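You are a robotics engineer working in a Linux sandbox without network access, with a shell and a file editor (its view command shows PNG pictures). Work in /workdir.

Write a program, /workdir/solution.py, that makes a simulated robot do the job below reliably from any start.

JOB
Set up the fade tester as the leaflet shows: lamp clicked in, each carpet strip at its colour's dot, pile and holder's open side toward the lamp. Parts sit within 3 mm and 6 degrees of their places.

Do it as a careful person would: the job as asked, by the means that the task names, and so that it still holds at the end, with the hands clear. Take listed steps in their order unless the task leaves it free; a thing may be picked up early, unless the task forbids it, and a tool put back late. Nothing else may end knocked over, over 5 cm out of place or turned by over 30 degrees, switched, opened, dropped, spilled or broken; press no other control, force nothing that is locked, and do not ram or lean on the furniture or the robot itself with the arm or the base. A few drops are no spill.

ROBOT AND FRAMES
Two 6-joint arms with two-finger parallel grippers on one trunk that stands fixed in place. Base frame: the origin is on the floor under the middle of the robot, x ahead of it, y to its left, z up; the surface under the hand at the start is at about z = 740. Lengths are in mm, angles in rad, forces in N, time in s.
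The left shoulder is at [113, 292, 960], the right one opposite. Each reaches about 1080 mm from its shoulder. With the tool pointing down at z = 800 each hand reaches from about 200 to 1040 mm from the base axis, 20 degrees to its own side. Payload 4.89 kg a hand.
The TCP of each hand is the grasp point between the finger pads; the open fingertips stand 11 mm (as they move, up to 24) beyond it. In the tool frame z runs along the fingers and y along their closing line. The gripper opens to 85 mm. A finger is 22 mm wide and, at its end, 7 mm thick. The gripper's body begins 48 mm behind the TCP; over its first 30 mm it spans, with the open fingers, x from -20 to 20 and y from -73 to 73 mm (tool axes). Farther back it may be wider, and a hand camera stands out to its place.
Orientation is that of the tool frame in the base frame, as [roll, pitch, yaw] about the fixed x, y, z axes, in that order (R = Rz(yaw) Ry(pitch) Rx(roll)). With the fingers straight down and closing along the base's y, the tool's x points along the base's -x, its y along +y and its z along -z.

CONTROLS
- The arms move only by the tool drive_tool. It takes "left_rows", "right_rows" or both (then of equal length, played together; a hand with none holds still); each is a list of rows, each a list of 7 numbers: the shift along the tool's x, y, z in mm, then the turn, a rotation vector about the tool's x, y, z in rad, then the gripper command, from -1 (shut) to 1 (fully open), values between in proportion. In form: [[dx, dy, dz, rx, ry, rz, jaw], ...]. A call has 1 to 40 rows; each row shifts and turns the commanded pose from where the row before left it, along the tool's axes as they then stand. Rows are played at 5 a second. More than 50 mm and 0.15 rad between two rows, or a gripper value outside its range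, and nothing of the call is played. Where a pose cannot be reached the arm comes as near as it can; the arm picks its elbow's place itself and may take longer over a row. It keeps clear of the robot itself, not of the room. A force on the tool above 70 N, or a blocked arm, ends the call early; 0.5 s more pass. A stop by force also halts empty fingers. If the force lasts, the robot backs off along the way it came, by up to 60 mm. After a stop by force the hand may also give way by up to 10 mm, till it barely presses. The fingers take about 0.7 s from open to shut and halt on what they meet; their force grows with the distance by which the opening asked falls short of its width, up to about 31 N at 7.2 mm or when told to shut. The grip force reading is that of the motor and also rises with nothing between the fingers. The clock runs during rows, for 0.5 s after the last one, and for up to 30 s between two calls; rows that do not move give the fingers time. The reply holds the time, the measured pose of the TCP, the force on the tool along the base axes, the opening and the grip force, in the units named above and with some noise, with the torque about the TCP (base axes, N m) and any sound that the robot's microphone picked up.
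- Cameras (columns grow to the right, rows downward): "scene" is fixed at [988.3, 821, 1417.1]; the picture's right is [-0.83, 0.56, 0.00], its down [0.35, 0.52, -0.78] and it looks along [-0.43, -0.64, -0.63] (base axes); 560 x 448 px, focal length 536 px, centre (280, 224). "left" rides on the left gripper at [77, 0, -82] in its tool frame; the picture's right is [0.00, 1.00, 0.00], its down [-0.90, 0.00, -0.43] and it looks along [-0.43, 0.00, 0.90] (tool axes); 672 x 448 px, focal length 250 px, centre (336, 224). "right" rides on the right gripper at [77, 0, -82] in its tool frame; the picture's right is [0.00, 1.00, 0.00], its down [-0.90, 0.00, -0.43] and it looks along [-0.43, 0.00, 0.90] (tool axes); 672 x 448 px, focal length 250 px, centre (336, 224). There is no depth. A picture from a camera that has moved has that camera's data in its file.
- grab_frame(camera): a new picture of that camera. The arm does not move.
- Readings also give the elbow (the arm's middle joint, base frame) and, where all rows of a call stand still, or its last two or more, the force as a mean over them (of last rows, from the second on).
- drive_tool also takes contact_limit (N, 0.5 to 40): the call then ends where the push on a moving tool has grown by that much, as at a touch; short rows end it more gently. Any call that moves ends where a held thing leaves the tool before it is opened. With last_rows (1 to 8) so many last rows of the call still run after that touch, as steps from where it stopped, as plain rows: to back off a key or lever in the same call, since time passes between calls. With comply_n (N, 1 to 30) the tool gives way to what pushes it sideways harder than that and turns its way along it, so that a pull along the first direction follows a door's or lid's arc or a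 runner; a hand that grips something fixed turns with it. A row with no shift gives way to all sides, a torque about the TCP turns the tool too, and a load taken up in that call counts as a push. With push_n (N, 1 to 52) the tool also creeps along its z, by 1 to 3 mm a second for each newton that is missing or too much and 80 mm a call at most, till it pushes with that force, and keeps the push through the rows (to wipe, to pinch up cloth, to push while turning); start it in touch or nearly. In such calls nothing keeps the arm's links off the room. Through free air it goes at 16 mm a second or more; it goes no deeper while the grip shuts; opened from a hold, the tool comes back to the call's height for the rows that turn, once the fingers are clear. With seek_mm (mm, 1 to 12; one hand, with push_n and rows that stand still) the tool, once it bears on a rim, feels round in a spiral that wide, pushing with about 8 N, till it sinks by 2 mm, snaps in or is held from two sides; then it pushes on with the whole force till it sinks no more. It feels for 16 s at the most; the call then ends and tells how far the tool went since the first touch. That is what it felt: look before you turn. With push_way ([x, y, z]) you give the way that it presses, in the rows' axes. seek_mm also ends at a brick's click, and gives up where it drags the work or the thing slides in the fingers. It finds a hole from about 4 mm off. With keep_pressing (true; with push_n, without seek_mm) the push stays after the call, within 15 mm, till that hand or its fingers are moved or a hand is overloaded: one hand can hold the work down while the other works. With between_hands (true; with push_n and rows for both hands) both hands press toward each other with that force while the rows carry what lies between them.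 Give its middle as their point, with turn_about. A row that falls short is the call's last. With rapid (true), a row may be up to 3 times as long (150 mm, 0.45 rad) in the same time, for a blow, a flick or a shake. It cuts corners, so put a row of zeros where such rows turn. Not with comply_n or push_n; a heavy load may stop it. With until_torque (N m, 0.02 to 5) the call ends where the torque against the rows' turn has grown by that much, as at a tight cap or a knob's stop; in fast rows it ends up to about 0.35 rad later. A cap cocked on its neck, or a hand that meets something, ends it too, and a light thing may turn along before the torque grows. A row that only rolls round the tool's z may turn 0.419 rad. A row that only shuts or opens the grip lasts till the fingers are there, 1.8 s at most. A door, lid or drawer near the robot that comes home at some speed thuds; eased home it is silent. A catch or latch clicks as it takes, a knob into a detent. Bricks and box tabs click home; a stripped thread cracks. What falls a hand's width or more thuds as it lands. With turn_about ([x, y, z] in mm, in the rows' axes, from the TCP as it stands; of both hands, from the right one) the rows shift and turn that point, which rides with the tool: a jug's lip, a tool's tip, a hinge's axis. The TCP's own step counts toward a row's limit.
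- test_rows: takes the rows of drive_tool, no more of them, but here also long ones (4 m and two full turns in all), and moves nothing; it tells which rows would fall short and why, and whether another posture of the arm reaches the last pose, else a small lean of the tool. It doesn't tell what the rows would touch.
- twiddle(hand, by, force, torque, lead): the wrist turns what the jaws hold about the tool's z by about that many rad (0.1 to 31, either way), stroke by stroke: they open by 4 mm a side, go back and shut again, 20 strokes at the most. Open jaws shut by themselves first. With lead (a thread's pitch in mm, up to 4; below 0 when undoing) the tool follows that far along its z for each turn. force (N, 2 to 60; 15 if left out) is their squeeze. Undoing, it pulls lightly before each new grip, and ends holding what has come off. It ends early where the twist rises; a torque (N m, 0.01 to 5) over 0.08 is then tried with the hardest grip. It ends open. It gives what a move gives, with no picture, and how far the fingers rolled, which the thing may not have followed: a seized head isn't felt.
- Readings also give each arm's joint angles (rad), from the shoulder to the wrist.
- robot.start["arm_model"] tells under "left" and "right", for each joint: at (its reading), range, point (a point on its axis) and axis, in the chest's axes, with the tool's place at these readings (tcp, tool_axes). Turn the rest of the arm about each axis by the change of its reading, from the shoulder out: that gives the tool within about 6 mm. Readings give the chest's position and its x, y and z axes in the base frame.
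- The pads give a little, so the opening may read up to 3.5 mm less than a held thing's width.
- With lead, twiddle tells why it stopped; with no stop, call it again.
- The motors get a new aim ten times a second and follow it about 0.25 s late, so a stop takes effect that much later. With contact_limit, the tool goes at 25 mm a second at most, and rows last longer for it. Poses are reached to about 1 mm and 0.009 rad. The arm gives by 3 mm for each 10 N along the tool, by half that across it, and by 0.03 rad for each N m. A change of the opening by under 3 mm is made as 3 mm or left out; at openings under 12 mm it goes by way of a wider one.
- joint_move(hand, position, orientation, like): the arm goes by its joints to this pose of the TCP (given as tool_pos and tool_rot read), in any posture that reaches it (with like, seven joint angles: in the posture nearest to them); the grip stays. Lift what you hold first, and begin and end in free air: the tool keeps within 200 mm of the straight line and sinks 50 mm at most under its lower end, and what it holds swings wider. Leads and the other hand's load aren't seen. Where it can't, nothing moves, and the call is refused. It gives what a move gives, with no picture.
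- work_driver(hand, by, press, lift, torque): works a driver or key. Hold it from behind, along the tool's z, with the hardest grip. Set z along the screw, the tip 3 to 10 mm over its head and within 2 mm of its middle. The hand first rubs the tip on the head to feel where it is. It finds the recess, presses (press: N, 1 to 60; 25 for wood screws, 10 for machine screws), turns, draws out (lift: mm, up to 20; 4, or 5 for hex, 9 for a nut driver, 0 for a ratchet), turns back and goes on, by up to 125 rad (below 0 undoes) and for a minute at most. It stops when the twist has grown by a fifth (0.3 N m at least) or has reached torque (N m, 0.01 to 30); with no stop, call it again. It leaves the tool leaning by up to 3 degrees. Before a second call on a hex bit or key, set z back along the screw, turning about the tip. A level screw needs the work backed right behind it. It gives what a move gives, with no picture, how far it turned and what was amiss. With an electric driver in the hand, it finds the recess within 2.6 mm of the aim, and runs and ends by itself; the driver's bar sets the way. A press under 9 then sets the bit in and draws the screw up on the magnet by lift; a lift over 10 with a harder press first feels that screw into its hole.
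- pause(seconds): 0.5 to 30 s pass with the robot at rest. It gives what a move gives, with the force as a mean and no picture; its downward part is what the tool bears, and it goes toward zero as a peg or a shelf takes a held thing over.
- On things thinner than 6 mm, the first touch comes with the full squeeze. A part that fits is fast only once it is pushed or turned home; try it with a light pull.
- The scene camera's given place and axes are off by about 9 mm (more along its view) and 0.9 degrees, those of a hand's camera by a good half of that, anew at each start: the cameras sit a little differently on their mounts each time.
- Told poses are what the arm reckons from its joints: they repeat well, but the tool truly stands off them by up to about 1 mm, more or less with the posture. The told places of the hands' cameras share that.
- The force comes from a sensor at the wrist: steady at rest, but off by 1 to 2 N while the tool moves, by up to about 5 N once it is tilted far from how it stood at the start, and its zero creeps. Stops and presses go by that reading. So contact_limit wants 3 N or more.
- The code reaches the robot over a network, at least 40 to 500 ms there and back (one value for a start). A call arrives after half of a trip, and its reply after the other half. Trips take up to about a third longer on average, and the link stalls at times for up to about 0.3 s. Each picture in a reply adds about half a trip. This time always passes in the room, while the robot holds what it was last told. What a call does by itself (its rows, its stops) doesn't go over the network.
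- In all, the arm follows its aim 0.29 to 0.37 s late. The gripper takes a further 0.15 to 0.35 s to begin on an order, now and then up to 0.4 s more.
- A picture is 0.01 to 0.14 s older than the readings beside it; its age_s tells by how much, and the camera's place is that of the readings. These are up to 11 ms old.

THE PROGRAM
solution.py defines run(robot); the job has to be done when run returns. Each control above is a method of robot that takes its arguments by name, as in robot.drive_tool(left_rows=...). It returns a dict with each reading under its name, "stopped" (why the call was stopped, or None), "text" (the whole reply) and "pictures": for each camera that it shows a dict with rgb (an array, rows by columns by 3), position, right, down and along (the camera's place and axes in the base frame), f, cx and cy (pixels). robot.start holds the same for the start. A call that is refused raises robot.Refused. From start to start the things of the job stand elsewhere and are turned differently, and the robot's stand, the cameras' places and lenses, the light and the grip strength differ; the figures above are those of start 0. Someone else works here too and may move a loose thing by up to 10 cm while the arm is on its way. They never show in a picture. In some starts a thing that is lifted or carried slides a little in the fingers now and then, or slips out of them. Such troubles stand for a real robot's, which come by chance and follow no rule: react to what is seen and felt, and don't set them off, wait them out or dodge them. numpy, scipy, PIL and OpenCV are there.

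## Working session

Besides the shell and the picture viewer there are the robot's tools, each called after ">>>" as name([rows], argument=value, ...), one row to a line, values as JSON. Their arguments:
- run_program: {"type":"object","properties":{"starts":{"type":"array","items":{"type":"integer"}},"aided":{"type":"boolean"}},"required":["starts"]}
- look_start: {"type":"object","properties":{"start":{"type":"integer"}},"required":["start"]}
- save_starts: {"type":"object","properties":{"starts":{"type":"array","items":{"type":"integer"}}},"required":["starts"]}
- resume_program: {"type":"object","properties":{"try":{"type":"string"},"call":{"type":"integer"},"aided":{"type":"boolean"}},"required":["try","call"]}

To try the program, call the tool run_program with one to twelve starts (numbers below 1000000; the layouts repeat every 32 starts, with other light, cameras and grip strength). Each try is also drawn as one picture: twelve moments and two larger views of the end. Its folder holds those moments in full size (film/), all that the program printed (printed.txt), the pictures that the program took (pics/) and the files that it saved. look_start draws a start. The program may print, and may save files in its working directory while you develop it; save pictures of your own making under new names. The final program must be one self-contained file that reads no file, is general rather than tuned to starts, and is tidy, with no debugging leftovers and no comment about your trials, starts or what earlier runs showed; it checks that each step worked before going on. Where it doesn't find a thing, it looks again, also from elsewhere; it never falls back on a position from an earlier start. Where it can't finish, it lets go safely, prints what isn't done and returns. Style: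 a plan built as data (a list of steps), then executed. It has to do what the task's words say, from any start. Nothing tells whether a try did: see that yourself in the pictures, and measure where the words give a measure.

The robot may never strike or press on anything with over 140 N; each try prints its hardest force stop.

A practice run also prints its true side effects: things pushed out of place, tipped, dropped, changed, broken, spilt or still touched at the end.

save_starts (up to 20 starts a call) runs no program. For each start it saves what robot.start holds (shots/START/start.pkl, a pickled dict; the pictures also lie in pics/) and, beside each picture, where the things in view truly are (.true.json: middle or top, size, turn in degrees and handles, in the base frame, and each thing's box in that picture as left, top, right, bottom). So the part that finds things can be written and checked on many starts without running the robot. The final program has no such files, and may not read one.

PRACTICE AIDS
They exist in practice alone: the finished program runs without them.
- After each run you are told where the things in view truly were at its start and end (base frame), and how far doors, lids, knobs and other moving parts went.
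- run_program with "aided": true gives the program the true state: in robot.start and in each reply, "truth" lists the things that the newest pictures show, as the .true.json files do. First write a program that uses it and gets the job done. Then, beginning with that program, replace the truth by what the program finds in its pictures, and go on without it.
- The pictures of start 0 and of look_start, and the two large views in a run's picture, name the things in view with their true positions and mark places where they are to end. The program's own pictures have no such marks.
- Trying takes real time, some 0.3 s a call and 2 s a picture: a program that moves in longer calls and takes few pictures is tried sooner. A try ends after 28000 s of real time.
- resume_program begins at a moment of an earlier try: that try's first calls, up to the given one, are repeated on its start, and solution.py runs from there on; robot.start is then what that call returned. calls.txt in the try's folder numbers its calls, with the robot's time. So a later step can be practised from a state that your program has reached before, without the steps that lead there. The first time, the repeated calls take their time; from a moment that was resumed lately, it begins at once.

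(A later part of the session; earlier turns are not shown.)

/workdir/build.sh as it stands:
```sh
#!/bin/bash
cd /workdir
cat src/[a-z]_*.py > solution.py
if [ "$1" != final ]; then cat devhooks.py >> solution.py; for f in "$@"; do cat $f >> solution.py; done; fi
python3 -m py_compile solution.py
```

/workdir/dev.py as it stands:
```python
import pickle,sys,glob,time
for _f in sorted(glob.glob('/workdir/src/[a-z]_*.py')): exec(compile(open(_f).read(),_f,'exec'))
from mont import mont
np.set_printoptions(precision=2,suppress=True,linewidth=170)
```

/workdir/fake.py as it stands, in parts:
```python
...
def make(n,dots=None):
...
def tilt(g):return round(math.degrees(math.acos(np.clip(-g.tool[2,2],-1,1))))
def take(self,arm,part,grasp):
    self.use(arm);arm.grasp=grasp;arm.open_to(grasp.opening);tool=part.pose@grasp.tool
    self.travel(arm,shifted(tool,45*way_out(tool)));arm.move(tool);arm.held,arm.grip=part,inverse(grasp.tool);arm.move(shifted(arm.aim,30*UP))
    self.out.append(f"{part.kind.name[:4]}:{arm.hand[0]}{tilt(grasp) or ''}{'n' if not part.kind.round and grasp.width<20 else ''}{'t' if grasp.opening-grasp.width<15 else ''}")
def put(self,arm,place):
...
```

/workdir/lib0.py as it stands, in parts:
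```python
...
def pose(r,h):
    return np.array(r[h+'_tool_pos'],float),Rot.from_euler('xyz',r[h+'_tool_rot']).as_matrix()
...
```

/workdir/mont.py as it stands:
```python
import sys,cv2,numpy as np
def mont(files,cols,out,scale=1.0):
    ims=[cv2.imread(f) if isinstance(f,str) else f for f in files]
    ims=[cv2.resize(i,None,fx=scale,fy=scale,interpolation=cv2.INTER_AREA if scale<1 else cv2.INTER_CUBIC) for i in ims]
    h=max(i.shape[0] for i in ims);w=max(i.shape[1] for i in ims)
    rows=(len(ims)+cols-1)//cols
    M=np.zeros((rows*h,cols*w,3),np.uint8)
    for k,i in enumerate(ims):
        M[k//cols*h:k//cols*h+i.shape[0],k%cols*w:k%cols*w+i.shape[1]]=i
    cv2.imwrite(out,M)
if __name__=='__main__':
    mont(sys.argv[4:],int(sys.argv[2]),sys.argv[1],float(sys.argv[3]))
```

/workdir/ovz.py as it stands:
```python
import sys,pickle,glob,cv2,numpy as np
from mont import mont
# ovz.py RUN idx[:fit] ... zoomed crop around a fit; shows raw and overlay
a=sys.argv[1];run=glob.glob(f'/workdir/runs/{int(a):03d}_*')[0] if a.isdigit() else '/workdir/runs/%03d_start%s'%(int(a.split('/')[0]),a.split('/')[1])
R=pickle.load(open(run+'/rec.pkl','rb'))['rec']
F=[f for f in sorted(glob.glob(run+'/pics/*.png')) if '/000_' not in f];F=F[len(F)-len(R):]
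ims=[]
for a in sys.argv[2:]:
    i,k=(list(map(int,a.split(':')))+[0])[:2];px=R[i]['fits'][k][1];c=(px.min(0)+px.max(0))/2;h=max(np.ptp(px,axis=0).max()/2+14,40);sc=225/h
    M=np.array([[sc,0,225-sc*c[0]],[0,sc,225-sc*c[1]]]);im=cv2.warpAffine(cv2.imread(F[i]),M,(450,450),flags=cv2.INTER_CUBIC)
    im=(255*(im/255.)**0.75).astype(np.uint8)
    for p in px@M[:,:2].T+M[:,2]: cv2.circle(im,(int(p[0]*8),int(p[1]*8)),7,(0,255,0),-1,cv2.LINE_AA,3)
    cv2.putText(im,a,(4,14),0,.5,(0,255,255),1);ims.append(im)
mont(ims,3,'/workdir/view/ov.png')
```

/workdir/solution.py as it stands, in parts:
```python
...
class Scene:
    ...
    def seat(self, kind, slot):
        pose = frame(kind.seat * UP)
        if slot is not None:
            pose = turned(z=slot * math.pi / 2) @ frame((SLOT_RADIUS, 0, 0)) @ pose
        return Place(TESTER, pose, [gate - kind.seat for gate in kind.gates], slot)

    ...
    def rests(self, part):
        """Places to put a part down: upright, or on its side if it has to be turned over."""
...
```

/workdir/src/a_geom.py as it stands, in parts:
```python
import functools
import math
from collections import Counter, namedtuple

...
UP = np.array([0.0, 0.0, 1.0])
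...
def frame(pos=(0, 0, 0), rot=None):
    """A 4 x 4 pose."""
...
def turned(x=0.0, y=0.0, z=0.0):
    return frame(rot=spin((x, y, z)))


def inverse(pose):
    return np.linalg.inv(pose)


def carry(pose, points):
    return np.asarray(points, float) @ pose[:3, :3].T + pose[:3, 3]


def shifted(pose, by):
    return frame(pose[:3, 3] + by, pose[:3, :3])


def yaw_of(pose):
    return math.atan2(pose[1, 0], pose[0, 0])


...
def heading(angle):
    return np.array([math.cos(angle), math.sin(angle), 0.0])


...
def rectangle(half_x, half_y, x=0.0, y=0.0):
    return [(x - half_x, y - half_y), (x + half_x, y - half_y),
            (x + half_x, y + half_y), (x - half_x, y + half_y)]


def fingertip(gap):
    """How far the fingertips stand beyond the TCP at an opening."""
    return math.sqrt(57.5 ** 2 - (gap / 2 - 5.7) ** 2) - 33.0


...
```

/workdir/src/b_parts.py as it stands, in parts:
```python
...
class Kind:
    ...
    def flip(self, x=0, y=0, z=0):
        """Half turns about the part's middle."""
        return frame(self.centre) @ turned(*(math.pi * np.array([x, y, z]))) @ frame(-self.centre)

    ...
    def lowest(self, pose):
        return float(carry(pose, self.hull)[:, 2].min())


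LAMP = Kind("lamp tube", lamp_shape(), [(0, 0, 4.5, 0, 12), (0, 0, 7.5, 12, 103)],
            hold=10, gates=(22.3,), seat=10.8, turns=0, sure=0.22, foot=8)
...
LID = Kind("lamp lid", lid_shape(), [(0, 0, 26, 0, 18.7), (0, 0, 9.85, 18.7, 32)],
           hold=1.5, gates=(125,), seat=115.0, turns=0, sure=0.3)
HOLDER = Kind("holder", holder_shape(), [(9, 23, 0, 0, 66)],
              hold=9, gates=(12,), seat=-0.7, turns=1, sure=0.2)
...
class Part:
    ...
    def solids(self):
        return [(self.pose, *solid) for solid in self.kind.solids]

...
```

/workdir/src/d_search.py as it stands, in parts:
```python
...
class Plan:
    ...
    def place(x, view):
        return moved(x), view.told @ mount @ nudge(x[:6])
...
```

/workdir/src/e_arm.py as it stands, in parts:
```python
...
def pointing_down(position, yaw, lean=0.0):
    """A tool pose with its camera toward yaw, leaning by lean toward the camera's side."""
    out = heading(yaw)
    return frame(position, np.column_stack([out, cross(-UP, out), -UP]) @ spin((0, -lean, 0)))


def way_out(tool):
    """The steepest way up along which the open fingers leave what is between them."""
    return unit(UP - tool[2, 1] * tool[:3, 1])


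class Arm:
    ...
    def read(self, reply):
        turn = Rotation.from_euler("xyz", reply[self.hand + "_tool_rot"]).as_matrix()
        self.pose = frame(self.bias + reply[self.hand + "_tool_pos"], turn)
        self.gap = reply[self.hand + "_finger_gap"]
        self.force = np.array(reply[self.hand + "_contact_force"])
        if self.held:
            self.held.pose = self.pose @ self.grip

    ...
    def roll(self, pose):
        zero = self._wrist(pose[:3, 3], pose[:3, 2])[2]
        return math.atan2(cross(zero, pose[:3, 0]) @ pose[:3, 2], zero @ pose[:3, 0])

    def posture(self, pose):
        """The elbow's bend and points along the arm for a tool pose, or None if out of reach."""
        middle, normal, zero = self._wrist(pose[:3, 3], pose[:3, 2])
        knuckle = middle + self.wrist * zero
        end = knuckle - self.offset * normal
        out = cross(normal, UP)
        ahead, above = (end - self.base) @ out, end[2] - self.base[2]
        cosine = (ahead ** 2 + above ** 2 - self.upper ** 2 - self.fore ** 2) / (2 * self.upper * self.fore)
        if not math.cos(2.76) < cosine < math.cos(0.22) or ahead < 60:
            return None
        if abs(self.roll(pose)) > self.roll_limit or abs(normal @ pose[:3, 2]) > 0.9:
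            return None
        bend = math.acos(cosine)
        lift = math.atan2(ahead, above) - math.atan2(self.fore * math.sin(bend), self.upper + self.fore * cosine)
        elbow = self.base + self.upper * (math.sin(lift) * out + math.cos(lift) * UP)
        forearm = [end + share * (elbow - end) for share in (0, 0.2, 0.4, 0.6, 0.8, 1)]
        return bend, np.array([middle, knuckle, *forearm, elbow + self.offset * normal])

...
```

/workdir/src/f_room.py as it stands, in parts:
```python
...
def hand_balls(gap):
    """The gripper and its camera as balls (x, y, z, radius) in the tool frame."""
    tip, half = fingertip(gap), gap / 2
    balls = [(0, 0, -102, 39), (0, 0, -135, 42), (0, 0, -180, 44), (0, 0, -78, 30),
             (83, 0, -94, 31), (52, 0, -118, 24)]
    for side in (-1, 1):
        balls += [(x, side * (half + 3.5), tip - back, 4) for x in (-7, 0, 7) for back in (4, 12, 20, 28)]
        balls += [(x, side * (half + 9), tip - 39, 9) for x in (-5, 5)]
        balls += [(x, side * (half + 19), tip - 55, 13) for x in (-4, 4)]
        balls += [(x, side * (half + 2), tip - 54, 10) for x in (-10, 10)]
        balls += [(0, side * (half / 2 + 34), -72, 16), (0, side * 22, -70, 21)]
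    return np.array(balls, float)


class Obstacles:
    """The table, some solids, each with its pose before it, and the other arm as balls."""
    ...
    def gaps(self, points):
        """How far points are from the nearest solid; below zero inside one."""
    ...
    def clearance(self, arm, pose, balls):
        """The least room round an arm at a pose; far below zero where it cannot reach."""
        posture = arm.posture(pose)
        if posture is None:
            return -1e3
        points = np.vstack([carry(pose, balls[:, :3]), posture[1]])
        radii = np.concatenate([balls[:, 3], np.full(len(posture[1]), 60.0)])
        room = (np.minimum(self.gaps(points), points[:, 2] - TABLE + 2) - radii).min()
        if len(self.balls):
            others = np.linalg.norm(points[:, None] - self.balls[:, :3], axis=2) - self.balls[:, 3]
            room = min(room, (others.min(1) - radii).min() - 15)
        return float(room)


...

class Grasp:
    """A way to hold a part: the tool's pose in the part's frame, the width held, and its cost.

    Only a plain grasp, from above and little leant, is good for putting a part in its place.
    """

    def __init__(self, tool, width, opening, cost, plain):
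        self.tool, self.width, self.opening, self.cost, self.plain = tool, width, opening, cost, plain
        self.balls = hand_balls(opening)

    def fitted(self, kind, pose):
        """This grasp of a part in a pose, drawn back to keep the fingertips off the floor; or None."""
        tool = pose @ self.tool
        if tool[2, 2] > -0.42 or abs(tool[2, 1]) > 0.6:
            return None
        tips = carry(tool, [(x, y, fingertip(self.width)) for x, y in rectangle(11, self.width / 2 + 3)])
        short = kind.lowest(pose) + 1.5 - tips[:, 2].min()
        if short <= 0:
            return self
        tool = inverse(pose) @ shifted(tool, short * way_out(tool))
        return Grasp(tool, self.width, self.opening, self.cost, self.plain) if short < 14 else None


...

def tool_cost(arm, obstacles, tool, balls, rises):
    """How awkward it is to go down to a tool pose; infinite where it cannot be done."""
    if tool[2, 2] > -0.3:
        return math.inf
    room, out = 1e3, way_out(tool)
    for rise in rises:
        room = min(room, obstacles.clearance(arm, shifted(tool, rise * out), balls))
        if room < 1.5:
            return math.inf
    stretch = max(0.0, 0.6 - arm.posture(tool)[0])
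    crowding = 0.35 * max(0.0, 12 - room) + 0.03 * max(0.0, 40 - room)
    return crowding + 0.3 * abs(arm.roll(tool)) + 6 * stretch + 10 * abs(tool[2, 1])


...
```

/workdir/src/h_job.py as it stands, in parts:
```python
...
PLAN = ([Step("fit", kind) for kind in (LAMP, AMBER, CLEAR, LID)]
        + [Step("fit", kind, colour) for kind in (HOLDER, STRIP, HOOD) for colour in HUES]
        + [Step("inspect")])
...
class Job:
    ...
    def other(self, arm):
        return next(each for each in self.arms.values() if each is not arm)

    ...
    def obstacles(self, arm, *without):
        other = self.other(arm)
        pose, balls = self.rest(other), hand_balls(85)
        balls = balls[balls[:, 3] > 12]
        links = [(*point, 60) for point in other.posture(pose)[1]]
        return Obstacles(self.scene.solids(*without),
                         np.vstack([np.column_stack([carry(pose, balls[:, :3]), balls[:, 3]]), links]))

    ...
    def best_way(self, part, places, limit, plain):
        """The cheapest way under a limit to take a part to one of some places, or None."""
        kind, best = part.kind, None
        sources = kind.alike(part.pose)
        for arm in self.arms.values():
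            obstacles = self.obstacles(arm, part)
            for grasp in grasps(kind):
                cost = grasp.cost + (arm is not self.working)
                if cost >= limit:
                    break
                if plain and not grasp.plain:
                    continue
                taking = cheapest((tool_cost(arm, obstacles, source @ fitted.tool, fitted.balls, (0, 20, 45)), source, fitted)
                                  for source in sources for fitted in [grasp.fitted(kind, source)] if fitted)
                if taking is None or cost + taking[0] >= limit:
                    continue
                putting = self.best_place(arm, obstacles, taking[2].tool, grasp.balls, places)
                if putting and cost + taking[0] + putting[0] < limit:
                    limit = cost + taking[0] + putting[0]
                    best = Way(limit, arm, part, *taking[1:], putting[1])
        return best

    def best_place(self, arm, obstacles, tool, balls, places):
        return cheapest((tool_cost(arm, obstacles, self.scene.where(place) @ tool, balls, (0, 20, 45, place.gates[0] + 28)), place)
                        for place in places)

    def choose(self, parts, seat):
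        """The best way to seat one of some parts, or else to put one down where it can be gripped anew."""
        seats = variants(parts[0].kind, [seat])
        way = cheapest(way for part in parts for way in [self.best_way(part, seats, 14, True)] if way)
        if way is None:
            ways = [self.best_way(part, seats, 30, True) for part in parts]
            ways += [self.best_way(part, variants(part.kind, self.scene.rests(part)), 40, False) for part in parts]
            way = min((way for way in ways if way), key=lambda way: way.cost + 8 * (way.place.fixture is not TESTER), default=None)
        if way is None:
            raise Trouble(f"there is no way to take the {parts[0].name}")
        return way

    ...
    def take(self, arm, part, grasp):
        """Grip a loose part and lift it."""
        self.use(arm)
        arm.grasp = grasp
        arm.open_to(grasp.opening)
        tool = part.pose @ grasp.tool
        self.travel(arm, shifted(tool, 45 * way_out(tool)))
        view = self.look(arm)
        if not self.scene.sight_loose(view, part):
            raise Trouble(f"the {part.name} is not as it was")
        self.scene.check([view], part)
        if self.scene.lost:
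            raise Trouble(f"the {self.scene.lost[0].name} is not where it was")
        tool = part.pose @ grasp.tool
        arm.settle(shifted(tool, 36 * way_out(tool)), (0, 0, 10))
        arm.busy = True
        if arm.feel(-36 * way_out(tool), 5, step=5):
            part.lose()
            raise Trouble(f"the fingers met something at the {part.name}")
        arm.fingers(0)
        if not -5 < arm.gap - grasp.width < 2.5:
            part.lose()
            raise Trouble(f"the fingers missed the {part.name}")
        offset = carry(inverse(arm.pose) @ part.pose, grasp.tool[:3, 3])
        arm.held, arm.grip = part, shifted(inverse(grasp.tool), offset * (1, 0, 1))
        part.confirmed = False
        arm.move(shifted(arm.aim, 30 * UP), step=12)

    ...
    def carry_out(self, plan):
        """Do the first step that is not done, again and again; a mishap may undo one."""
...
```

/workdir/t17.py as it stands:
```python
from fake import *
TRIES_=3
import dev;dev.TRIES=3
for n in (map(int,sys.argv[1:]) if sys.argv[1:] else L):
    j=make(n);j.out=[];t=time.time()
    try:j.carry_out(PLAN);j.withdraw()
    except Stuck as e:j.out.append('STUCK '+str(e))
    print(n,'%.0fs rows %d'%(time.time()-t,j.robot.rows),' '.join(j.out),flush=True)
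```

View /workdir/shots/12/pics/000_scene.png

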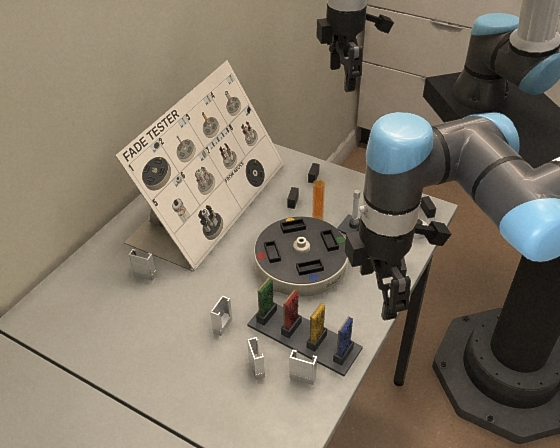

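```bash
cd /workdir && cat > ed.py <<'E'
def sub(f,a,b,n=1):
    f='/workdir/src/'+[x for x in __import__('os').listdir('/workdir/src') if x.startswith(f)][0] if len(f)==1 else f
    s=open(f).read();assert a in s,(f,a);open(f,'w').write(s.replace(a,b,n))
def cut(f,a,b,new):
    f='/workdir/src/'+[x for x in __import__('os').listdir('/workdir/src') if x.startswith(f)][0] if len(f)==1 else f
    s=open(f).read();i=s.index(a);j=s.index(b,i) if b else len(s);open(f,'w').write(s[:i]+new+s[j:])
E
python3 - <<'E'
from ed import *
sub('f',"        balls += [(0, side * (half / 2 + 34), -72, 16), (0, side * 22, -70, 21)]","        balls += [(0, side * (half / 4 + 50), -75, 13), (0, side * (0.6 * half + 36), tip / 2 - 65, 12)]\n        balls += [(0, side * 22, -70, 21), (0, side * 38, -84, 14)]")
cut('f','class Grasp:','def tool_cost','''class Grasp(namedtuple("Grasp", "cost tool twist width opening plain")):
    """A way to hold a part.

    tool: the tool's pose in the part's frame; twist: how the closing fingers turn the part, where
    they come at it askew; plain: from above and little leant, so good for putting it in its seat.
    """

    @property
    def balls(self):
        return hand_balls(self.opening)

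    def approach(self, pose):
        """The tool's pose round a part, before the fingers close."""
        return pose @ self.twist @ self.tool

    def fitted(self, kind, pose):
        """This grasp of a part in a pose, drawn back to keep the fingertips off the floor; or None."""
        tool = pose @ self.tool
        if tool[2, 2] > -0.42 or abs(tool[2, 1]) > 0.6 or (self.twist[0, 0] < 1 and abs(pose[2, 2]) < 0.99):
            return None
        tips = carry(tool, [(x, y, fingertip(self.width)) for x, y in rectangle(11, self.width / 2 + 3)])
        short = max(0.0, kind.lowest(pose) + 1.5 - tips[:, 2].min())
        return self._replace(tool=inverse(pose) @ shifted(tool, short * way_out(tool))) if short < 14 else None


def pinch_point(kind, from_top, hold, yaw, lean):
    """Where the fingers pinch a part, in a frame that has the end they come from at the top."""
    if kind is LID:
        hold = hold - 11 * abs(math.sin(lean)) if from_top else 9
    elif kind is LAMP and not from_top:
        hold += 10
    aside = 15 * heading(yaw) * math.copysign(1, lean) * (kind is HOLDER and abs(math.sin(yaw)) > 0.5)
    return (kind.height - hold) * UP + aside


@functools.lru_cache
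def grasps(kind):
    """The ways to hold a part by one of its ends, the plainest first."""
    found = []
    ends = [(np.eye(4), kind.hold, 0)] + [(kind.flip(x=1), kind.hold, 4)] * (not kind.reversible)
    if kind.height > 60:
        ends += [(end, hold + 22, cost + 5) for end, hold, cost in ends]
    for (end, hold, end_cost), degrees in itertools.product(ends, range(-70, 71, 10)):
        from_top, lean = end[2, 2] > 0, math.radians(degrees)
        half_x, half_y, radius = kind.solids[-1 if from_top or kind is LAMP else 0][:3]
        closings = [(0, 2 * (half_y + radius), 0, 0)] + [(math.pi, 2 * half_y, 0, 3)] * (kind.turns == 1)
        askew = (0, -0.17, 0.17, -0.3, 0.3) if end_cost == 0 and abs(degrees) >= 30 and not kind.foot else (0,)
        closings += [(yaw, 2 * half_x, twist, 4 + 40 * abs(twist))
                     for yaw in (math.pi / 2, -math.pi / 2) for twist in askew if not kind.round]
        for yaw, width, twist, closing_cost in closings:
            pinch = pinch_point(kind, from_top, hold, yaw, lean)
            tool = end @ pointing_down(pinch, yaw, lean) @ frame((0, 0, 9 - fingertip(width)))
            plain = end_cost == 0 and not twist and abs(degrees) <= (60 if kind is LAMP else 40)
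            cost = end_cost + closing_cost + abs(degrees) / 5 + 0.5 * (degrees < 0)
            found += [Grasp(cost + extra, tool, frame(pinch) @ turned(z=twist) @ frame(-pinch), width,
                            min(85, round(width + margin + 12 * abs(twist))), plain)
                      for margin, extra in ((20, 0), (11, 3))]
    return sorted(found, key=lambda grasp: grasp.cost)


''')
sub('a','import functools\n','import functools\nimport itertools\n')
sub('h','tool_cost(arm, obstacles, source @ fitted.tool, fitted.balls','tool_cost(arm, obstacles, fitted.approach(source), fitted.balls')
sub('h','tool = part.pose @ grasp.tool','tool = grasp.approach(part.pose)',2)
sub('h','offset = carry(inverse(arm.pose) @ part.pose, grasp.tool[:3, 3])','offset = (inverse(arm.pose) @ tool)[:3, 3]')
sub('fake.py','tool=part.pose@grasp.tool','tool=grasp.approach(part.pose)')
sub('fake.py',"{'t' if grasp.opening","{'X' if grasp.twist[0,0]<1 else ''}{'t' if grasp.opening")
E
python3 t17.py 12 7 1 2 8 11 20; cat > /tmp/q.py <<'E'
from fake import *
import dev
r0=dev.route
def r(arm,ob,balls,goal,mid,floor):
    w=r0(arm,ob,balls,goal,mid,floor)
    if w is None:
        print('NOWAY',arm.hand,arm.held and arm.held.name,arm.aim[:3,3],arm.aim[:3,2],arm.roll(arm.aim),goal[:3,3],goal[:3,2],arm.roll(goal),[round(ob.clearance(arm,p,balls)) for p in (arm.aim,goal)])
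        for p in (arm.aim,goal):print([round(ob.clearance(arm,shifted(p,h*UP),balls)) for h in (25,50,80,115,155,200,260)])
    return w
dev.route=r
j=make(7);j.out=[];j.carry_out(PLAN)
E
python3 - <<'E'
exec(open('/tmp/q.py').read())
E
```

```text
At the holder at the yellow dot: there is no way to take the holder.
At the holder at the yellow dot: there is no way to take the holder.
At the holder at the yellow dot: there is no way to take the holder.
12 2s rows 555 lamp:r ambe:r clea:r lamp:r hold:l hold:l hold:l>STAGE hold:r STUCK the holder at the yellow dot failed 3 times
At the holder at the yellow dot: there is no free way for the left arm.
7 5s rows 1238 lamp:r ambe:r clea:r lamp:r hold:r hold:r hold:r10>STAGE hold:r hold:l30n>STAGE hold:r stri:r stri:r stri:r stri:r hood:r hood:r hood:r hood:r views4
1 3s rows 1315 lamp:r ambe:r clea:r lamp:r hold:l hold:l hold:l40n hold:l30>STAGE hold:l stri:l stri:l stri:l stri:l hood:l hood:l hood:l hood:r views4
2 3s rows 1113 lamp:r ambe:r clea:r lamp:r hold:r hold:r hold:r10 hold:l40 stri:r stri:r stri:r stri:r hood:r hood:r hood:r hood:r views4
8 3s rows 1238 lamp:r ambe:r clea:r lamp:r hold:l hold:l hold:l hold:l40>STAGE hold:l stri:l stri:l stri:l stri:l hood:l hood:l hood:l hood:l views4
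11 3s rows 1132 lamp:r ambe:r clea:r lamp:r hold:r hold:r hold:r hold:r10n>STAGE hold:r stri:r stri:r stri:r stri:r hood:r hood:r hood:r hood:r views4
20 3s rows 1069 lamp:r ambe:r clea:r lamp:r hold:r hold:r10 hold:r10 hold:r20 stri:r stri:r stri:r stri:r hood:r hood:r hood:r hood:r views4
NOWAY left holder [943.35 -18.42 840.34] [ 0.5  -0.03 -0.87] -0.2528819848193862 [ 629.24 -257.34  894.04] [ 0.35  0.35 -0.87] -1.653320581242456 [32, 11]
[57, 82, 112, 147, 187, -1000, -1000]
[-1000, -1000, -1000, -1000, -1000, -1000, -1000]
At the holder at the yellow dot: there is no free way for the left arm.
```

```bash
cd /workdir && cat > /tmp/q.py <<'E'
from fake import *
import dev;dev.TRIES=1
j=make(12);j.out=[]
try:j.carry_out(PLAN)
except Stuck:pass
p=[p for p in j.scene.parts if p.kind is HOLDER and not p.seated and p.pose[0,3]>1000][0]
sol=j.scene.solids(p)
for h,arm in list(j.arms.items())[:1]:
  ob=j.obstacles(arm,p)
  for g in grasps(HOLDER):
    t=g.approach(p.pose)
    if t[2,2]<-.42 and arm.posture(t) and g.cost<31:
        P=np.vstack([carry(t,g.balls[:,:3]),arm.posture(t)[1]]);r=np.r_[g.balls[:,3],[60]*9];d=ob.gaps(P)-r;i=d.argmin()
        k=np.argmin([Obstacles([s]).gaps(P[i:i+1])[0] for s in sol])
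        if d[i]>-8:print(round(g.cost,1),g.opening,tilt(g),round(yaw_of(g.twist),2),i-len(g.balls),P[i].round(),round(d[i]),sol[k][1:3],[round(ob.clearance(arm,shifted(t,r*UP),g.balls)) for r in (0,20,45)],round(arm.posture(t)[0],2),round(arm.roll(t),1))
E
python3 - <<'E' | tail -42
exec(open('/tmp/q.py').read())
E
```

```text
14.0 38 50 0.0 -29 [974. -49. 824.] -7 (212, 156) [-7, -1, 10] 0.37 0.2
14.5 38 50 0.0 -8 [974. -49. 824.] -7 (212, 156) [-7, -1, 10] 0.37 -2.9
17.0 29 50 0.0 1 [800.  88. 888.] -5 (5.5, 19.5) [-5, 2, 11] 0.37 0.2
17.5 29 50 0.0 1 [800.  88. 888.] -5 (5.5, 19.5) [-5, 2, 11] 0.37 -2.9
```

```bash
cd /workdir && python3 - <<'E'
from ed import *
sub('e','''        """The elbow's bend and points along the arm for a tool pose, or None if out of reach."""''','''        """The elbow's bend and the arm as balls (x, y, z, radius) for a tool pose; None if out of reach."""''')
sub('e','''        forearm = [end + share * (elbow - end) for share in (0, 0.2, 0.4, 0.6, 0.8, 1)]
        return bend, np.array([middle, knuckle, *forearm, elbow + self.offset * normal])''','''        wrist = [middle - 15 * pose[:3, 2], middle + 50 * zero, knuckle + 15 * zero, (knuckle + end) / 2]
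        forearm = [end + share * (elbow - end) for share in (0, 0.15, 0.3, 0.45, 0.6, 0.8, 1)]
        radii = (50, 44, 50, 44, 60, 48, 48, 48, 50, 56, 70, 70)
        return bend, np.column_stack([[*wrist, *forearm, elbow + self.offset * normal], radii])''')
sub('f','''        points = np.vstack([carry(pose, balls[:, :3]), posture[1]])
        radii = np.concatenate([balls[:, 3], np.full(len(posture[1]), 60.0)])
''','''        points = np.vstack([carry(pose, balls[:, :3]), posture[1][:, :3]])
        radii = np.concatenate([balls[:, 3], posture[1][:, 3]])
''')
sub('h','''        links = [(*point, 60) for point in other.posture(pose)[1]]
        return Obstacles(self.scene.solids(*without),
                         np.vstack([np.column_stack([carry(pose, balls[:, :3]), balls[:, 3]]), links]))''','''        hand = np.column_stack([carry(pose, balls[:, :3]), balls[:, 3]])
        return Obstacles(self.scene.solids(*without), np.vstack([hand, other.posture(pose)[1]]))''')
sub('f','''        if room < 1.5:
            return math.inf''','''        if room < -3:
            return math.inf''')
sub('f',"crowding = 0.35 * max(0.0, 12 - room) + 0.03 * max(0.0, 40 - room)","crowding = 2.5 * max(0.0, 3 - room) + 0.35 * max(0.0, 12 - room) + 0.03 * max(0.0, 40 - room)")
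sub('f',"itertools.product(ends, range(-70, 71, 10))","itertools.product(ends, [*range(-70, 71, 10), -55, -45, 45, 55])")
sub('f',"(0, -0.17, 0.17, -0.3, 0.3)","(0, -0.1, 0.1, -0.25, 0.25)")
sub('h',"(0, 20, 45, place.gates[0] + 28)","(0, 20, 45, place.gates[0] + 28, place.gates[0] + 53)")
sub('h',"self.scene.rests(part)), 40, False)","self.scene.rests(part)), 60, False)")
E
sed -i 's/arm.posture(t)\[1\]\]);r=np.r_\[g.balls\[:,3\],\[60\]\*9\]/arm.posture(t)[1][:,:3]]);r=np.r_[g.balls[:,3],arm.posture(t)[1][:,3]]/; s/^try:j.carry_out(PLAN)/try:j.carry_out(PLAN[:7])/' /tmp/q.py
python3 - <<'E' | tail -42
exec(open('/tmp/q.py').read())
E
python3 t17.py
```

```text
13.0 38 45 0.0 -29 [976. -51. 828.] -6 (212, 156) [-6, -2, 9] 0.26 0.2
13.5 38 45 0.0 -8 [976. -51. 828.] -6 (212, 156) [-6, -2, 9] 0.26 -2.9
14.0 38 50 0.0 -29 [974. -49. 824.] -7 (212, 156) [-7, -1, 10] 0.37 0.2
14.5 38 50 0.0 -8 [974. -49. 824.] -7 (212, 156) [-7, -1, 10] 0.37 -2.9
16.0 29 45 0.0 -29 [979. -47. 827.] -2 (212, 156) [-2, 1, 10] 0.26 0.2
16.5 29 45 0.0 -8 [979. -47. 827.] -2 (212, 156) [-2, 1, 10] 0.26 -2.9
17.0 29 50 0.0 2 [790.  90. 877.] -4 (5.5, 19.5) [-4, 2, 11] 0.37 0.2
17.5 29 50 0.0 2 [790.  90. 877.] -4 (5.5, 19.5) [-4, 2, 11] 0.37 -2.9
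18.0 38 45 0.0 -29 [976. -51. 806.] -6 (212, 156) [-6, -6, -1] 0.22 0.2
18.5 38 45 0.0 -8 [976. -51. 806.] -6 (212, 156) [-6, -6, -1] 0.22 -2.9
20.0 30 45 0.1 -29 [980. -53. 827.] -5 (212, 156) [-5, -3, 6] 0.27 0.2
20.5 30 45 0.1 -8 [980. -53. 827.] -5 (212, 156) [-5, -3, 6] 0.27 -3.0
21.0 30 50 0.1 -29 [978. -51. 824.] -6 (212, 156) [-6, -3, 7] 0.38 0.1
21.0 29 45 0.0 -25 [962. -50. 823.] -4 (212, 156) [-4, -2, 2] 0.22 0.2
21.5 29 45 0.0 -3 [962. -50. 823.] -4 (212, 156) [-4, -2, 2] 0.22 -2.9
0 3s rows 1190 lamp:r ambe:r clea:r lamp:r hold:l hold:l hold:l hold:l stri:l stri:l stri:l stri:l hood:l hood:l hood:l hood:l views4
1 4s rows 1315 lamp:r ambe:r clea:r lamp:r hold:l hold:l hold:l40n hold:l30>STAGE hold:l stri:l stri:l stri:l stri:l hood:l hood:l hood:l hood:r views4
2 3s rows 1113 lamp:r ambe:r clea:r lamp:r hold:r hold:r hold:r10 hold:l40 stri:r stri:r stri:r stri:r hood:r hood:r hood:r hood:r views4
3 4s rows 1259 lamp:r ambe:r clea:r lamp:r hold:l hold:l hold:l hold:l10 stri:l stri:l stri:l stri:l hood:l hood:l hood:l hood:r views4
4 3s rows 1233 lamp:r ambe:r clea:r lamp:r hold:l hold:l hold:l hold:l stri:l stri:l stri:l stri:l hood:l hood:l hood:l hood:l views4
5 3s rows 1215 lamp:r ambe:r clea:r lamp:r hold:l hold:l hold:l20 hold:l20 stri:l stri:l stri:l stri:l hood:l hood:l hood:l hood:l views4
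6 3s rows 1326 lamp:r ambe:r clea:r lamp:r hold:l hold:l hold:l hold:l40n stri:l stri:l stri:l stri:l hood:l hood:l hood:l hood:l views4
7 4s rows 1195 lamp:r ambe:r clea:r lamp:r hold:r hold:r hold:r10>STAGE hold:r hold:r20n>STAGE hold:r stri:r stri:r stri:r stri:r hood:r hood:r hood:r hood:r views4
8 3s rows 1238 lamp:r ambe:r clea:r lamp:r hold:l hold:l hold:l hold:l40>STAGE hold:l stri:l stri:l stri:l stri:l hood:l hood:l hood:l hood:l views4
9 5s rows 1234 lamp:r ambe:r clea:r lamp:r hold:l hold:l hold:l10>STAGE hold:l hold:l40n stri:l stri:l stri:l stri:l hood:l hood:l hood:l hood:l views4
10 4s rows 1317 lamp:r ambe:r clea:r lamp:r hold:l10 hold:l hold:l hold:l stri:l stri:l stri:l stri:l hood:l hood:l hood:l hood:l views4
11 5s rows 1132 lamp:r ambe:r clea:r lamp:r hold:r hold:r hold:r hold:r10n>STAGE hold:r stri:r stri:r stri:r stri:r hood:r hood:r hood:r hood:r views4
12 5s rows 1419 lamp:r ambe:r clea:r lamp:r hold:l hold:l hold:l>STAGE hold:r hold:l45nt>STAGE hold:l stri:l stri:l stri:l stri:l hood:l hood:l hood:l hood:l views4
13 3s rows 1163 lamp:r ambe:r clea:r lamp:r hold:l hold:l hold:l hold:l30 stri:l stri:l stri:l stri:l hood:l hood:l hood:l hood:l views4
14 3s rows 1275 lamp:r ambe:r clea:r lamp:r hold:l hold:l hold:l hold:l30>STAGE hold:l stri:l stri:l stri:l stri:l hood:l hood:l hood:l hood:l views4
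15 2s rows 1152 lamp:r ambe:r clea:r lamp:r hold:l hold:l hold:l hold:l stri:l stri:l stri:l stri:l hood:l hood:l hood:l hood:l views4
16 4s rows 1343 lamp:r ambe:r clea:r lamp:r hold:l hold:l hold:l>STAGE hold:r hold:l30n stri:l stri:l stri:l stri:l hood:l hood:l hood:l hood:l views4
17 3s rows 1280 lamp:r ambe:r clea:r lamp:r hold:l hold:l hold:l20 hold:l10n>STAGE hold:l stri:l stri:l stri:l stri:l hood:l hood:l hood:l hood:l views4
18 4s rows 1321 lamp:r ambe:r clea:l10 lamp:l hold:l hold:l hold:l hold:l>STAGE hold:l stri:l stri:l stri:l stri:l hood:l hood:l hood:l hood:l views4
19 3s rows 1351 lamp:r ambe:r clea:r lamp:r hold:l hold:l hold:l20 hold:l10>STAGE hold:l stri:l stri:l stri:l stri:l hood:l hood:l hood:l hood:l views4
20 3s rows 1069 lamp:r ambe:r clea:r lamp:r hold:r hold:r10 hold:r10 hold:r20 stri:r stri:r stri:r stri:r hood:r hood:r hood:r hood:r views4
21 4s rows 1280 lamp:r ambe:r clea:r lamp:r hold:l hold:l hold:l hold:l20>STAGE hold:l stri:l stri:l stri:l10 stri:l hood:l hood:l hood:l hood:l views4
22 2s rows 995 lamp:r ambe:r clea:r lamp:r hold:l hold:l hold:l10 hold:l20 stri:l stri:l stri:l10 stri:l hood:l hood:l hood:l hood:l views4
23 4s rows 1245 lamp:r ambe:l clea:l10 lamp:l hold:l hold:l hold:l hold:l10>STAGE hold:l stri:l10 stri:l stri:l20 stri:l hood:l hood:l hood:l hood:l views4
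```

```bash
cd /workdir && ./build.sh
```

```text
(no output)
```

>>> run_program(starts=[0])

```text
start 0: the program ran to its end; ended at 1658 s after 1203 calls; force stops 0; side effects: fade hood3 is still touched; picture: runs/011_start0/film.png
truly, at the start (base frame, mm): strip holder middle [795.0, 457.0, 773.0], turned 64.0 degrees; red fade strip middle [725.0, 216.0, 795.0], turned -140.0 degrees; black hood middle [381.0, -79.0, 754.0], turned -4.0 degrees; strip holder middle [754.0, 364.0, 773.0], turned 80.0 degrees; blue fade strip middle [650.0, 304.0, 795.0], turned -140.0 degrees; black hood middle [346.0, -23.0, 754.0], turned 163.0 degrees; strip holder middle [816.0, 329.0, 773.0], turned 101.0 degrees; green fade strip middle [762.0, 171.0, 795.0], turned -140.0 degrees; black hood middle [556.0, -64.0, 754.0], turned -55.0 degrees; strip holder middle [856.0, 256.0, 773.0], turned 48.0 degrees; yellow fade strip middle [687.0, 260.0, 795.0], turned -140.0 degrees; black hood middle [392.0, 90.0, 754.0], turned -146.0 degrees; amber filter sleeve middle [503.0, -111.0, 795.0], turned -146.0 degrees; clear filter sleeve middle [535.0, -202.0, 802.0], turned 27.0 degrees; lamp lid middle [523.0, 228.0, 756.0], turned -12.0 degrees; lamp tube middle [476.0, 8.0, 800.0], turned -134.0 degrees
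truly, at the end (base frame, mm): strip holder middle [633.0, 10.0, 816.0], turned 180.0 degrees; red fade strip middle [696.0, 73.0, 846.0], turned -90.0 degrees; black hood middle [381.0, -79.0, 754.0], turned -4.0 degrees; strip holder middle [569.0, 74.0, 816.0], turned 90.0 degrees; blue fade strip middle [633.0, 138.0, 846.0], turned 0.0 degrees; black hood middle [346.0, -23.0, 754.0], turned 163.0 degrees; strip holder middle [633.0, 139.0, 816.0], turned 0.0 degrees; green fade strip middle [569.0, 74.0, 846.0], turned 90.0 degrees; black hood middle [556.0, -64.0, 754.0], turned -55.0 degrees; strip holder middle [697.0, 74.0, 816.0], turned -90.0 degrees; yellow fade strip middle [633.0, 9.0, 846.0], turned 180.0 degrees; black hood middle [382.0, 406.0, 1053.0], turned -90.0 degrees; amber filter sleeve middle [632.0, 74.0, 848.0], turned 169.0 degrees; clear filter sleeve middle [633.0, 75.0, 845.0], turned 50.0 degrees; lamp lid middle [634.0, 74.0, 914.0], turned -34.0 degrees; lamp tube middle [633.0, 74.0, 846.0], turned -134.0 degrees
At the hood at the red dot: the hood does not go in.
At the hood at the red dot: the hood does not go in.
At the hood at the red dot: the hood does not go in.
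At the hood at the red dot: the hood does not go in.
At the hood at the red dot: the hood does not go in.
At the hood at the red dot: the hood does not go in.
At the hood at the red dot: the hood does not go in.
At the hood at the red dot: the hood does not go in.
At the hood at the red dot: the hood does not go in.
At the hood at the red dot: the hood does not go in.
At the hood at the red dot: the hood does not go in.
At the hood at the red dot: the hood does not go in.
Stopped: the hood at the red dot failed 12 times.
While withdrawing: the hood does not go in.
Not done: the hood at the red dot; the hood at the blue dot; the hood at the green dot; the hood at the yellow dot; the last look at the tester.
```

```bash
cd /workdir; L=runs/011_start0/log.txt; grep -n "fit the\|TROUBLE\|LOST\|TEXT\|STOPPED\|END" $L | head -40 | cut -c1-150; n=$(grep -n "fit the strip" $L | head -1 | cut -d: -f1); sed -n "$n,+24p" $L | cut -c1-150;  n=$(grep -n "fit the hood" $L | head -1 | cut -d: -f1); sed -n "$n,+30p" $L | cut -c1-150; n=$(grep -n "TROUBLE" $L | head -1 | cut -d: -f1); sed -n "$n,+24p" $L | cut -c1-150
```

```text
35:  66.0 fit the lamp tube
50: 107.6    TEXT heard: snap
55: 113.5 fit the amber sleeve
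78: 154.7 fit the clear sleeve
101: 197.9 fit the lamp lid
118: 225.9 fit the holder at the red dot
135: 264.8 fit the holder at the blue dot
152: 303.4 fit the holder at the green dot
169: 334.2 fit the holder at the yellow dot
186: 368.6 fit the strip at the red dot
204: 409.7 fit the strip at the blue dot
222: 458.2 fit the strip at the green dot
243: 498.9 fit the strip at the yellow dot
261: 533.5 fit the hood at the red dot
396: 737.1 TROUBLE in put the hood does not go in
397: 737.1 TROUBLE in fit the hood does not go in
430: 815.4 TROUBLE in put the hood does not go in
463: 892.1 TROUBLE in put the hood does not go in
496: 969.3 TROUBLE in put the hood does not go in
529:1045.0 TROUBLE in put the hood does not go in
562:1122.4 TROUBLE in put the hood does not go in
595:1203.3 TROUBLE in put the hood does not go in
628:1277.2 TROUBLE in put the hood does not go in
661:1353.6 TROUBLE in put the hood does not go in
694:1427.4 TROUBLE in put the hood does not go in
727:1504.8 TROUBLE in put the hood does not go in
760:1577.8 TROUBLE in put the hood does not go in
794:1653.9 TROUBLE in put the hood does not go in
795:1658.2 END cpu 43.142107708000005 pics 126 calls 1203
 368.6 fit the strip at the red dot
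 368.6 take left red strip grasp(w39 c0.0 tilt0)
 372.7 look 42 left take call 192
 372.7    fit sight_loose d [-0.38  0.23 -0.24  0.    0.   -0.43] at [724.93 217.15 747.81] ev 0.38 138
 372.7    fit sight_loose d [ 1.57 -0.23 -0.01  0.   -0.    0.56] at [726.5  216.93 747.8 ] ev 0.24 149
 376.5    feel [ -0.  -0. -36.] 5 free [724.7 217.1 844.7] F [ 0.6  0.  -0.2] gap 59.5
 380.3 put left place(T [64.05  0.   14.  ] 0)
 394.6 look 43 left enter call 199
 394.6    fit sight_held d [ 0.73 -0.57  0.27  0.07  0.13  0.05] at [698.02  76.02 876.53] ev 0.37 147
 394.6    fit sight_held d [ 0.74 -0.56  0.3   0.07  0.16  0.07] at [698.06  76.02 876.51] ev 0.37 147
 394.6    fit sight_fixture d [ 0.32  0.27  0.4  -0.   -0.    0.  ] at [633.66  75.45 783.85] ev 0.52 318
 394.6    fit aim_for d [ 0.16  0.19 -0.02  0.06 -0.04 -0.  ] at [698.43  75.79 782.71] ev 0.31 152
 398.2    feel [ -0.   -0.  -22.4] 5 free [64.16  0.55 70.38] F [ 0.3  0.7 -0.4] gap 38.8
 401.4    feel [-0.  -0.  -9.1] 4 free [64.26  0.45 60.78] F [ 1.1 -0.2 -0.7] gap 38.8
 405.8    feel [ -0.   -0.  -52.8] 6 touch [64.65  0.35 14.48] F [0.8 0.7 0.4] gap 38.8
 409.7 look 44 left put call 207
 409.7    fit sight_fixture d [ 0.15 -0.43 -0.16 -0.   -0.   -0.01] at [633.81  75.02 783.7 ] ev 0.53 333
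 409.7    fit sight_put d [-0.23 -0.32 -0.28  0.03 -0.09  0.46] at [698.08  75.5  798.05] ev 0.41 110
 409.7 fit the strip at the blue dot
 409.7 take left blue strip grasp(w39 c0.0 tilt0)
 423.9 look 45 left take call 210
 423.9    fit sight_loose d [-0.3   0.02 -0.23 -0.   -0.   -0.07] at [649.87 305.45 747.76] ev 0.38 138
 423.9    fit sight_loose d [ 0.44 -1.84  0.05 -0.   -0.   -1.44] at [650.31 303.61 747.81] ev 0.16 149
 428.8    feel [ -0.  -0. -36.] 5 free [650.1 305.5 844.8] F [ 0.6  0.  -0.1] gap 58.8
 432.7 put left place(T [ 0.   64.05 14.  ] 1)
 533.5 fit the hood at the red dot
 533.5 take left hood grasp(w46 c0.0 tilt0)
 541.4 look 55 left take call 263
 541.4    fit sight_loose d [ 0.08  0.14  0.34 -0.   -0.    0.24] at [392.46  91.55 740.75] ev 0.64 115
 545.1    feel [ -0.  -0. -36.] 5 free [392.1  92.  771.7] F [ 0.7  0.2 -0.1] gap 66.0
 548.8 put left place(T [64.05  0.   83.  ] 0)
 553.2 look 56 left enter call 269
 553.2    fit sight_held d [-0.93 -0.12 -0.18  0.01 -0.04 -0.09] at [698.55  74.42 920.33] ev 0.41 75
 553.2    fit sight_held d [ 1.82  0.3  -2.74 -0.02 -5.05 -0.08] at [697.41  74.85 923.01] ev 0.48 74
 553.2    fit sight_fixture d [ 0.11  0.27 -0.2  -0.    0.   -0.01] at [633.59  75.36 783.32] ev 0.48 144
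 553.2    fit aim_for d [ 0.79  0.38  0.08 -0.01  0.36 -0.5 ] at [698.66  76.21 797.74] ev 0.31 128
 556.8    feel [ -0.  -0. -26.] 5 free [ 65.2    1.04 113.58] F [-0.2  0.4  0.2] gap 46.5
 559.8    feel [-0.  -0.  -8.7] 4 free [ 65.56   0.84 104.28] F [ 0.3 -0.4  0. ] gap 46.5
 562.2    feel [ -0.   -0.  -27.3] 6 touch [65.56  0.74 88.98] F [0.3 0.3 1.7] gap 46.5
 562.2 look 57 left bottom_out call 275
 562.2    fit sight_held d [ 0.55  0.12  0.38 -0.02  0.07  0.01] at [698.56  76.24 871.97] ev 0.36 90
 562.2    fit sight_held d [ 0.38  0.16  0.59 -0.03  0.21  0.02] at [698.66  76.29 871.74] ev 0.36 93
 564.5    feel [ -0.   -0.  -13.7] 12 touch [65.16  1.21 88.53] F [ 0.2 -0.1  2.2] gap 46.5
 571.5    feel [-0.  -0.  -8.4] 4 free [ 66.91   1.71 104.14] F [ 0.   0.2 -0.7] gap 46.5
 573.9    feel [ -0.   -0.  -27.1] 6 touch [67.36  1.11 88.43] F [0.1 0.7 1.2] gap 46.5
 573.9 look 58 left bottom_out call 283
 573.9    fit sight_held d [-0.31  0.17 -0.13 -0.02  0.07  0.  ] at [701.26  76.66 871.85] ev 0.35 93
 573.9    fit sight_held d [-2.45  0.16  2.22 -0.01  3.85  0.01] at [702.15  76.64 869.47] ev 0.37 94
 576.3    feel [ -0.   -0.  -13.5] 12 touch [68.    1.33 88.42] F [0.1 0.4 1.8] gap 46.5
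 581.0    feel [-0.  -0.  -8.7] 4 free [ 65.16   2.1  104.25] F [0.7 0.7 0.1] gap 46.5
 583.4    feel [ -0.   -0.  -27.3] 6 touch [65.42  1.5  88.65] F [0.9 1.1 2.1] gap 46.5
 583.4 look 59 left bottom_out call 289
 583.4    fit sight_held d [-0.11  0.    0.09 -0.    0.01 -0.06] at [699.11  76.87 871.86] ev 0.35 93
 583.4    fit sight_held d [-2.02 -0.17  2.18  0.    3.73 -0.03] at [699.82  76.69 869.73] ev 0.40 89
 585.9    feel [ -0.   -0.  -13.5] 12 touch [66.22  1.74 88.43] F [0.9 0.7 2.7] gap 46.5
 590.6    feel [-0.  -0.  -7.7] 4 free [ 65.02   0.19 104.85] F [ 0.6  0.9 -0.4] gap 46.5
 737.1 TROUBLE in put the hood does not go in
 737.1 TROUBLE in fit the hood does not go in
 737.1 put left place(- [393.47  75.6  740.  ] None)
 742.4 look 78 left enter call 391
 742.4    fit sight_held d [ 0.46  0.1   0.26 -0.   -0.02 -0.04] at [392.97  75.18 768.12] ev 0.47 91
 742.4    fit sight_held d [ 0.38  0.07  0.35 -0.    0.01 -0.04] at [393.01  75.12 768.01] ev 0.48 91
 745.9    feel [ -0.   -0.  -23.1] 5 free [-240.1    -0.48  -38.08] F [1.3 0.  0. ] gap 46.5
 748.2    feel [-0.  -0.  -9.3] 4 touch [-240.07   -0.24  -38.78] F [ 1.  -0.1  1.1] gap 46.5
 751.6    feel [-0.  -0.  -9.2] 4 touch [-238.67   -0.14  -38.88] F [ 1.4 -0.2  0.2] gap 46.5
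 755.0    feel [-0.  -0.  -9.4] 4 touch [-240.69    0.94  -38.68] F [0.4 0.  0.5] gap 46.5
 758.6    feel [-0.  -0.  -9.3] 4 touch [-240.58   -0.95  -38.79] F [ 0.2 -0.4  0.4] gap 46.5
 759.7 look 79 left enter call 406
 759.7    fit sight_held d [ 0.21 -0.18 -0.    0.    0.02  0.04] at [392.72  74.66 744.34] ev 0.47 94
 759.7    fit sight_held d [ 1.41  0.13 -1.32 -0.   -1.96  0.09] at [392.41  75.2  745.7 ] ev 0.48 101
 762.4    feel [-0.  -0.  -9.3] 4 touch [-239.95   -0.4   -38.76] F [ 0.5 -0.2  0.1] gap 46.5
 765.9    feel [-0.  -0.  -9.4] 4 touch [-239.45    0.6   -38.66] F [-0.1 -0.1  0.2] gap 46.5
 770.5    feel [-0.  -0.  -9.3] 4 touch [-241.67   -0.17  -38.65] F [ 0.6 -0.2  0.9] gap 46.5
 774.1    feel [-0.  -0.  -9.5] 4 touch [-239.67   -0.97  -38.65] F [1.5 0.4 0.9] gap 46.5
 775.2 look 80 left enter call 420
 775.2    fit sight_held d [ 0.31 -0.03 -0.02  0.    0.01 -0.06] at [393.42  74.72 744.5 ] ev 0.47 96
 775.2    fit sight_held d [ 0.46  0.02 -0.19  0.   -0.04 -0.06] at [393.34  74.82 744.69] ev 0.46 96
 779.1    feel [-0.  -0.  -9.4] 4 touch [-237.31    0.05  -38.63] F [ 0.8 -0.1  1.1] gap 46.5
 782.5    feel [-0.  -0.  -9.4] 4 touch [-239.34    2.53  -38.71] F [ 0.8 -0.1  1.2] gap 46.5
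 785.9    feel [-0.  -0.  -9.4] 4 touch [-242.14    1.53  -38.71] F [ 1.  -0.1  1.5] gap 46.5
 789.3    feel [-0.  -0.  -9.4] 4 touch [-242.04   -1.47  -38.61] F [0.7 1.  0.3] gap 46.5
```

View /workdir/runs/011_start0/film.png

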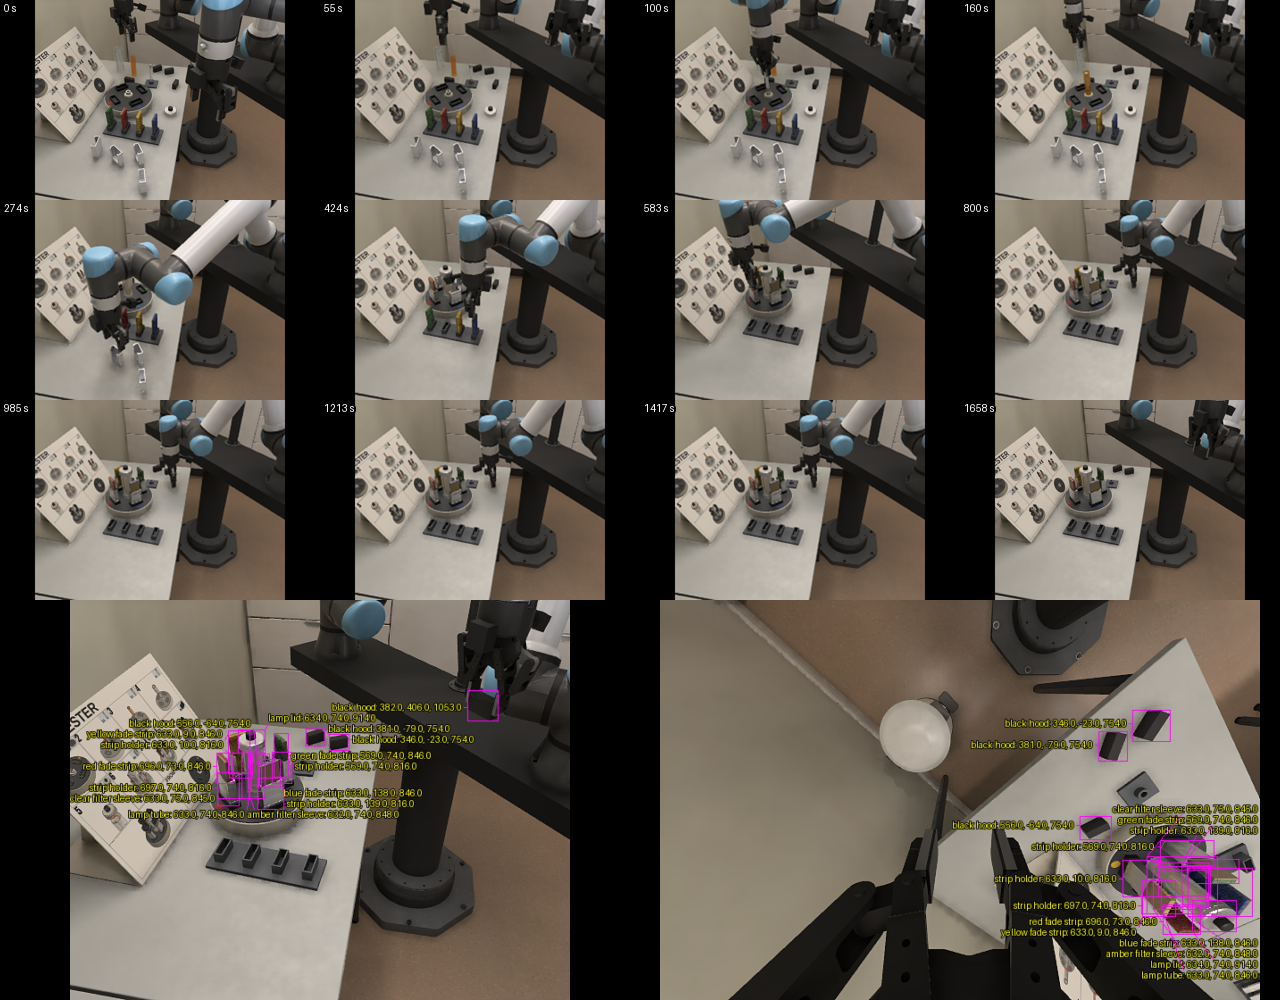

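```bash
cd /workdir; python3 ovz.py 11 55:0 56:0 56:1 57:0 78:0 79:0
```

```text
(no output)
```

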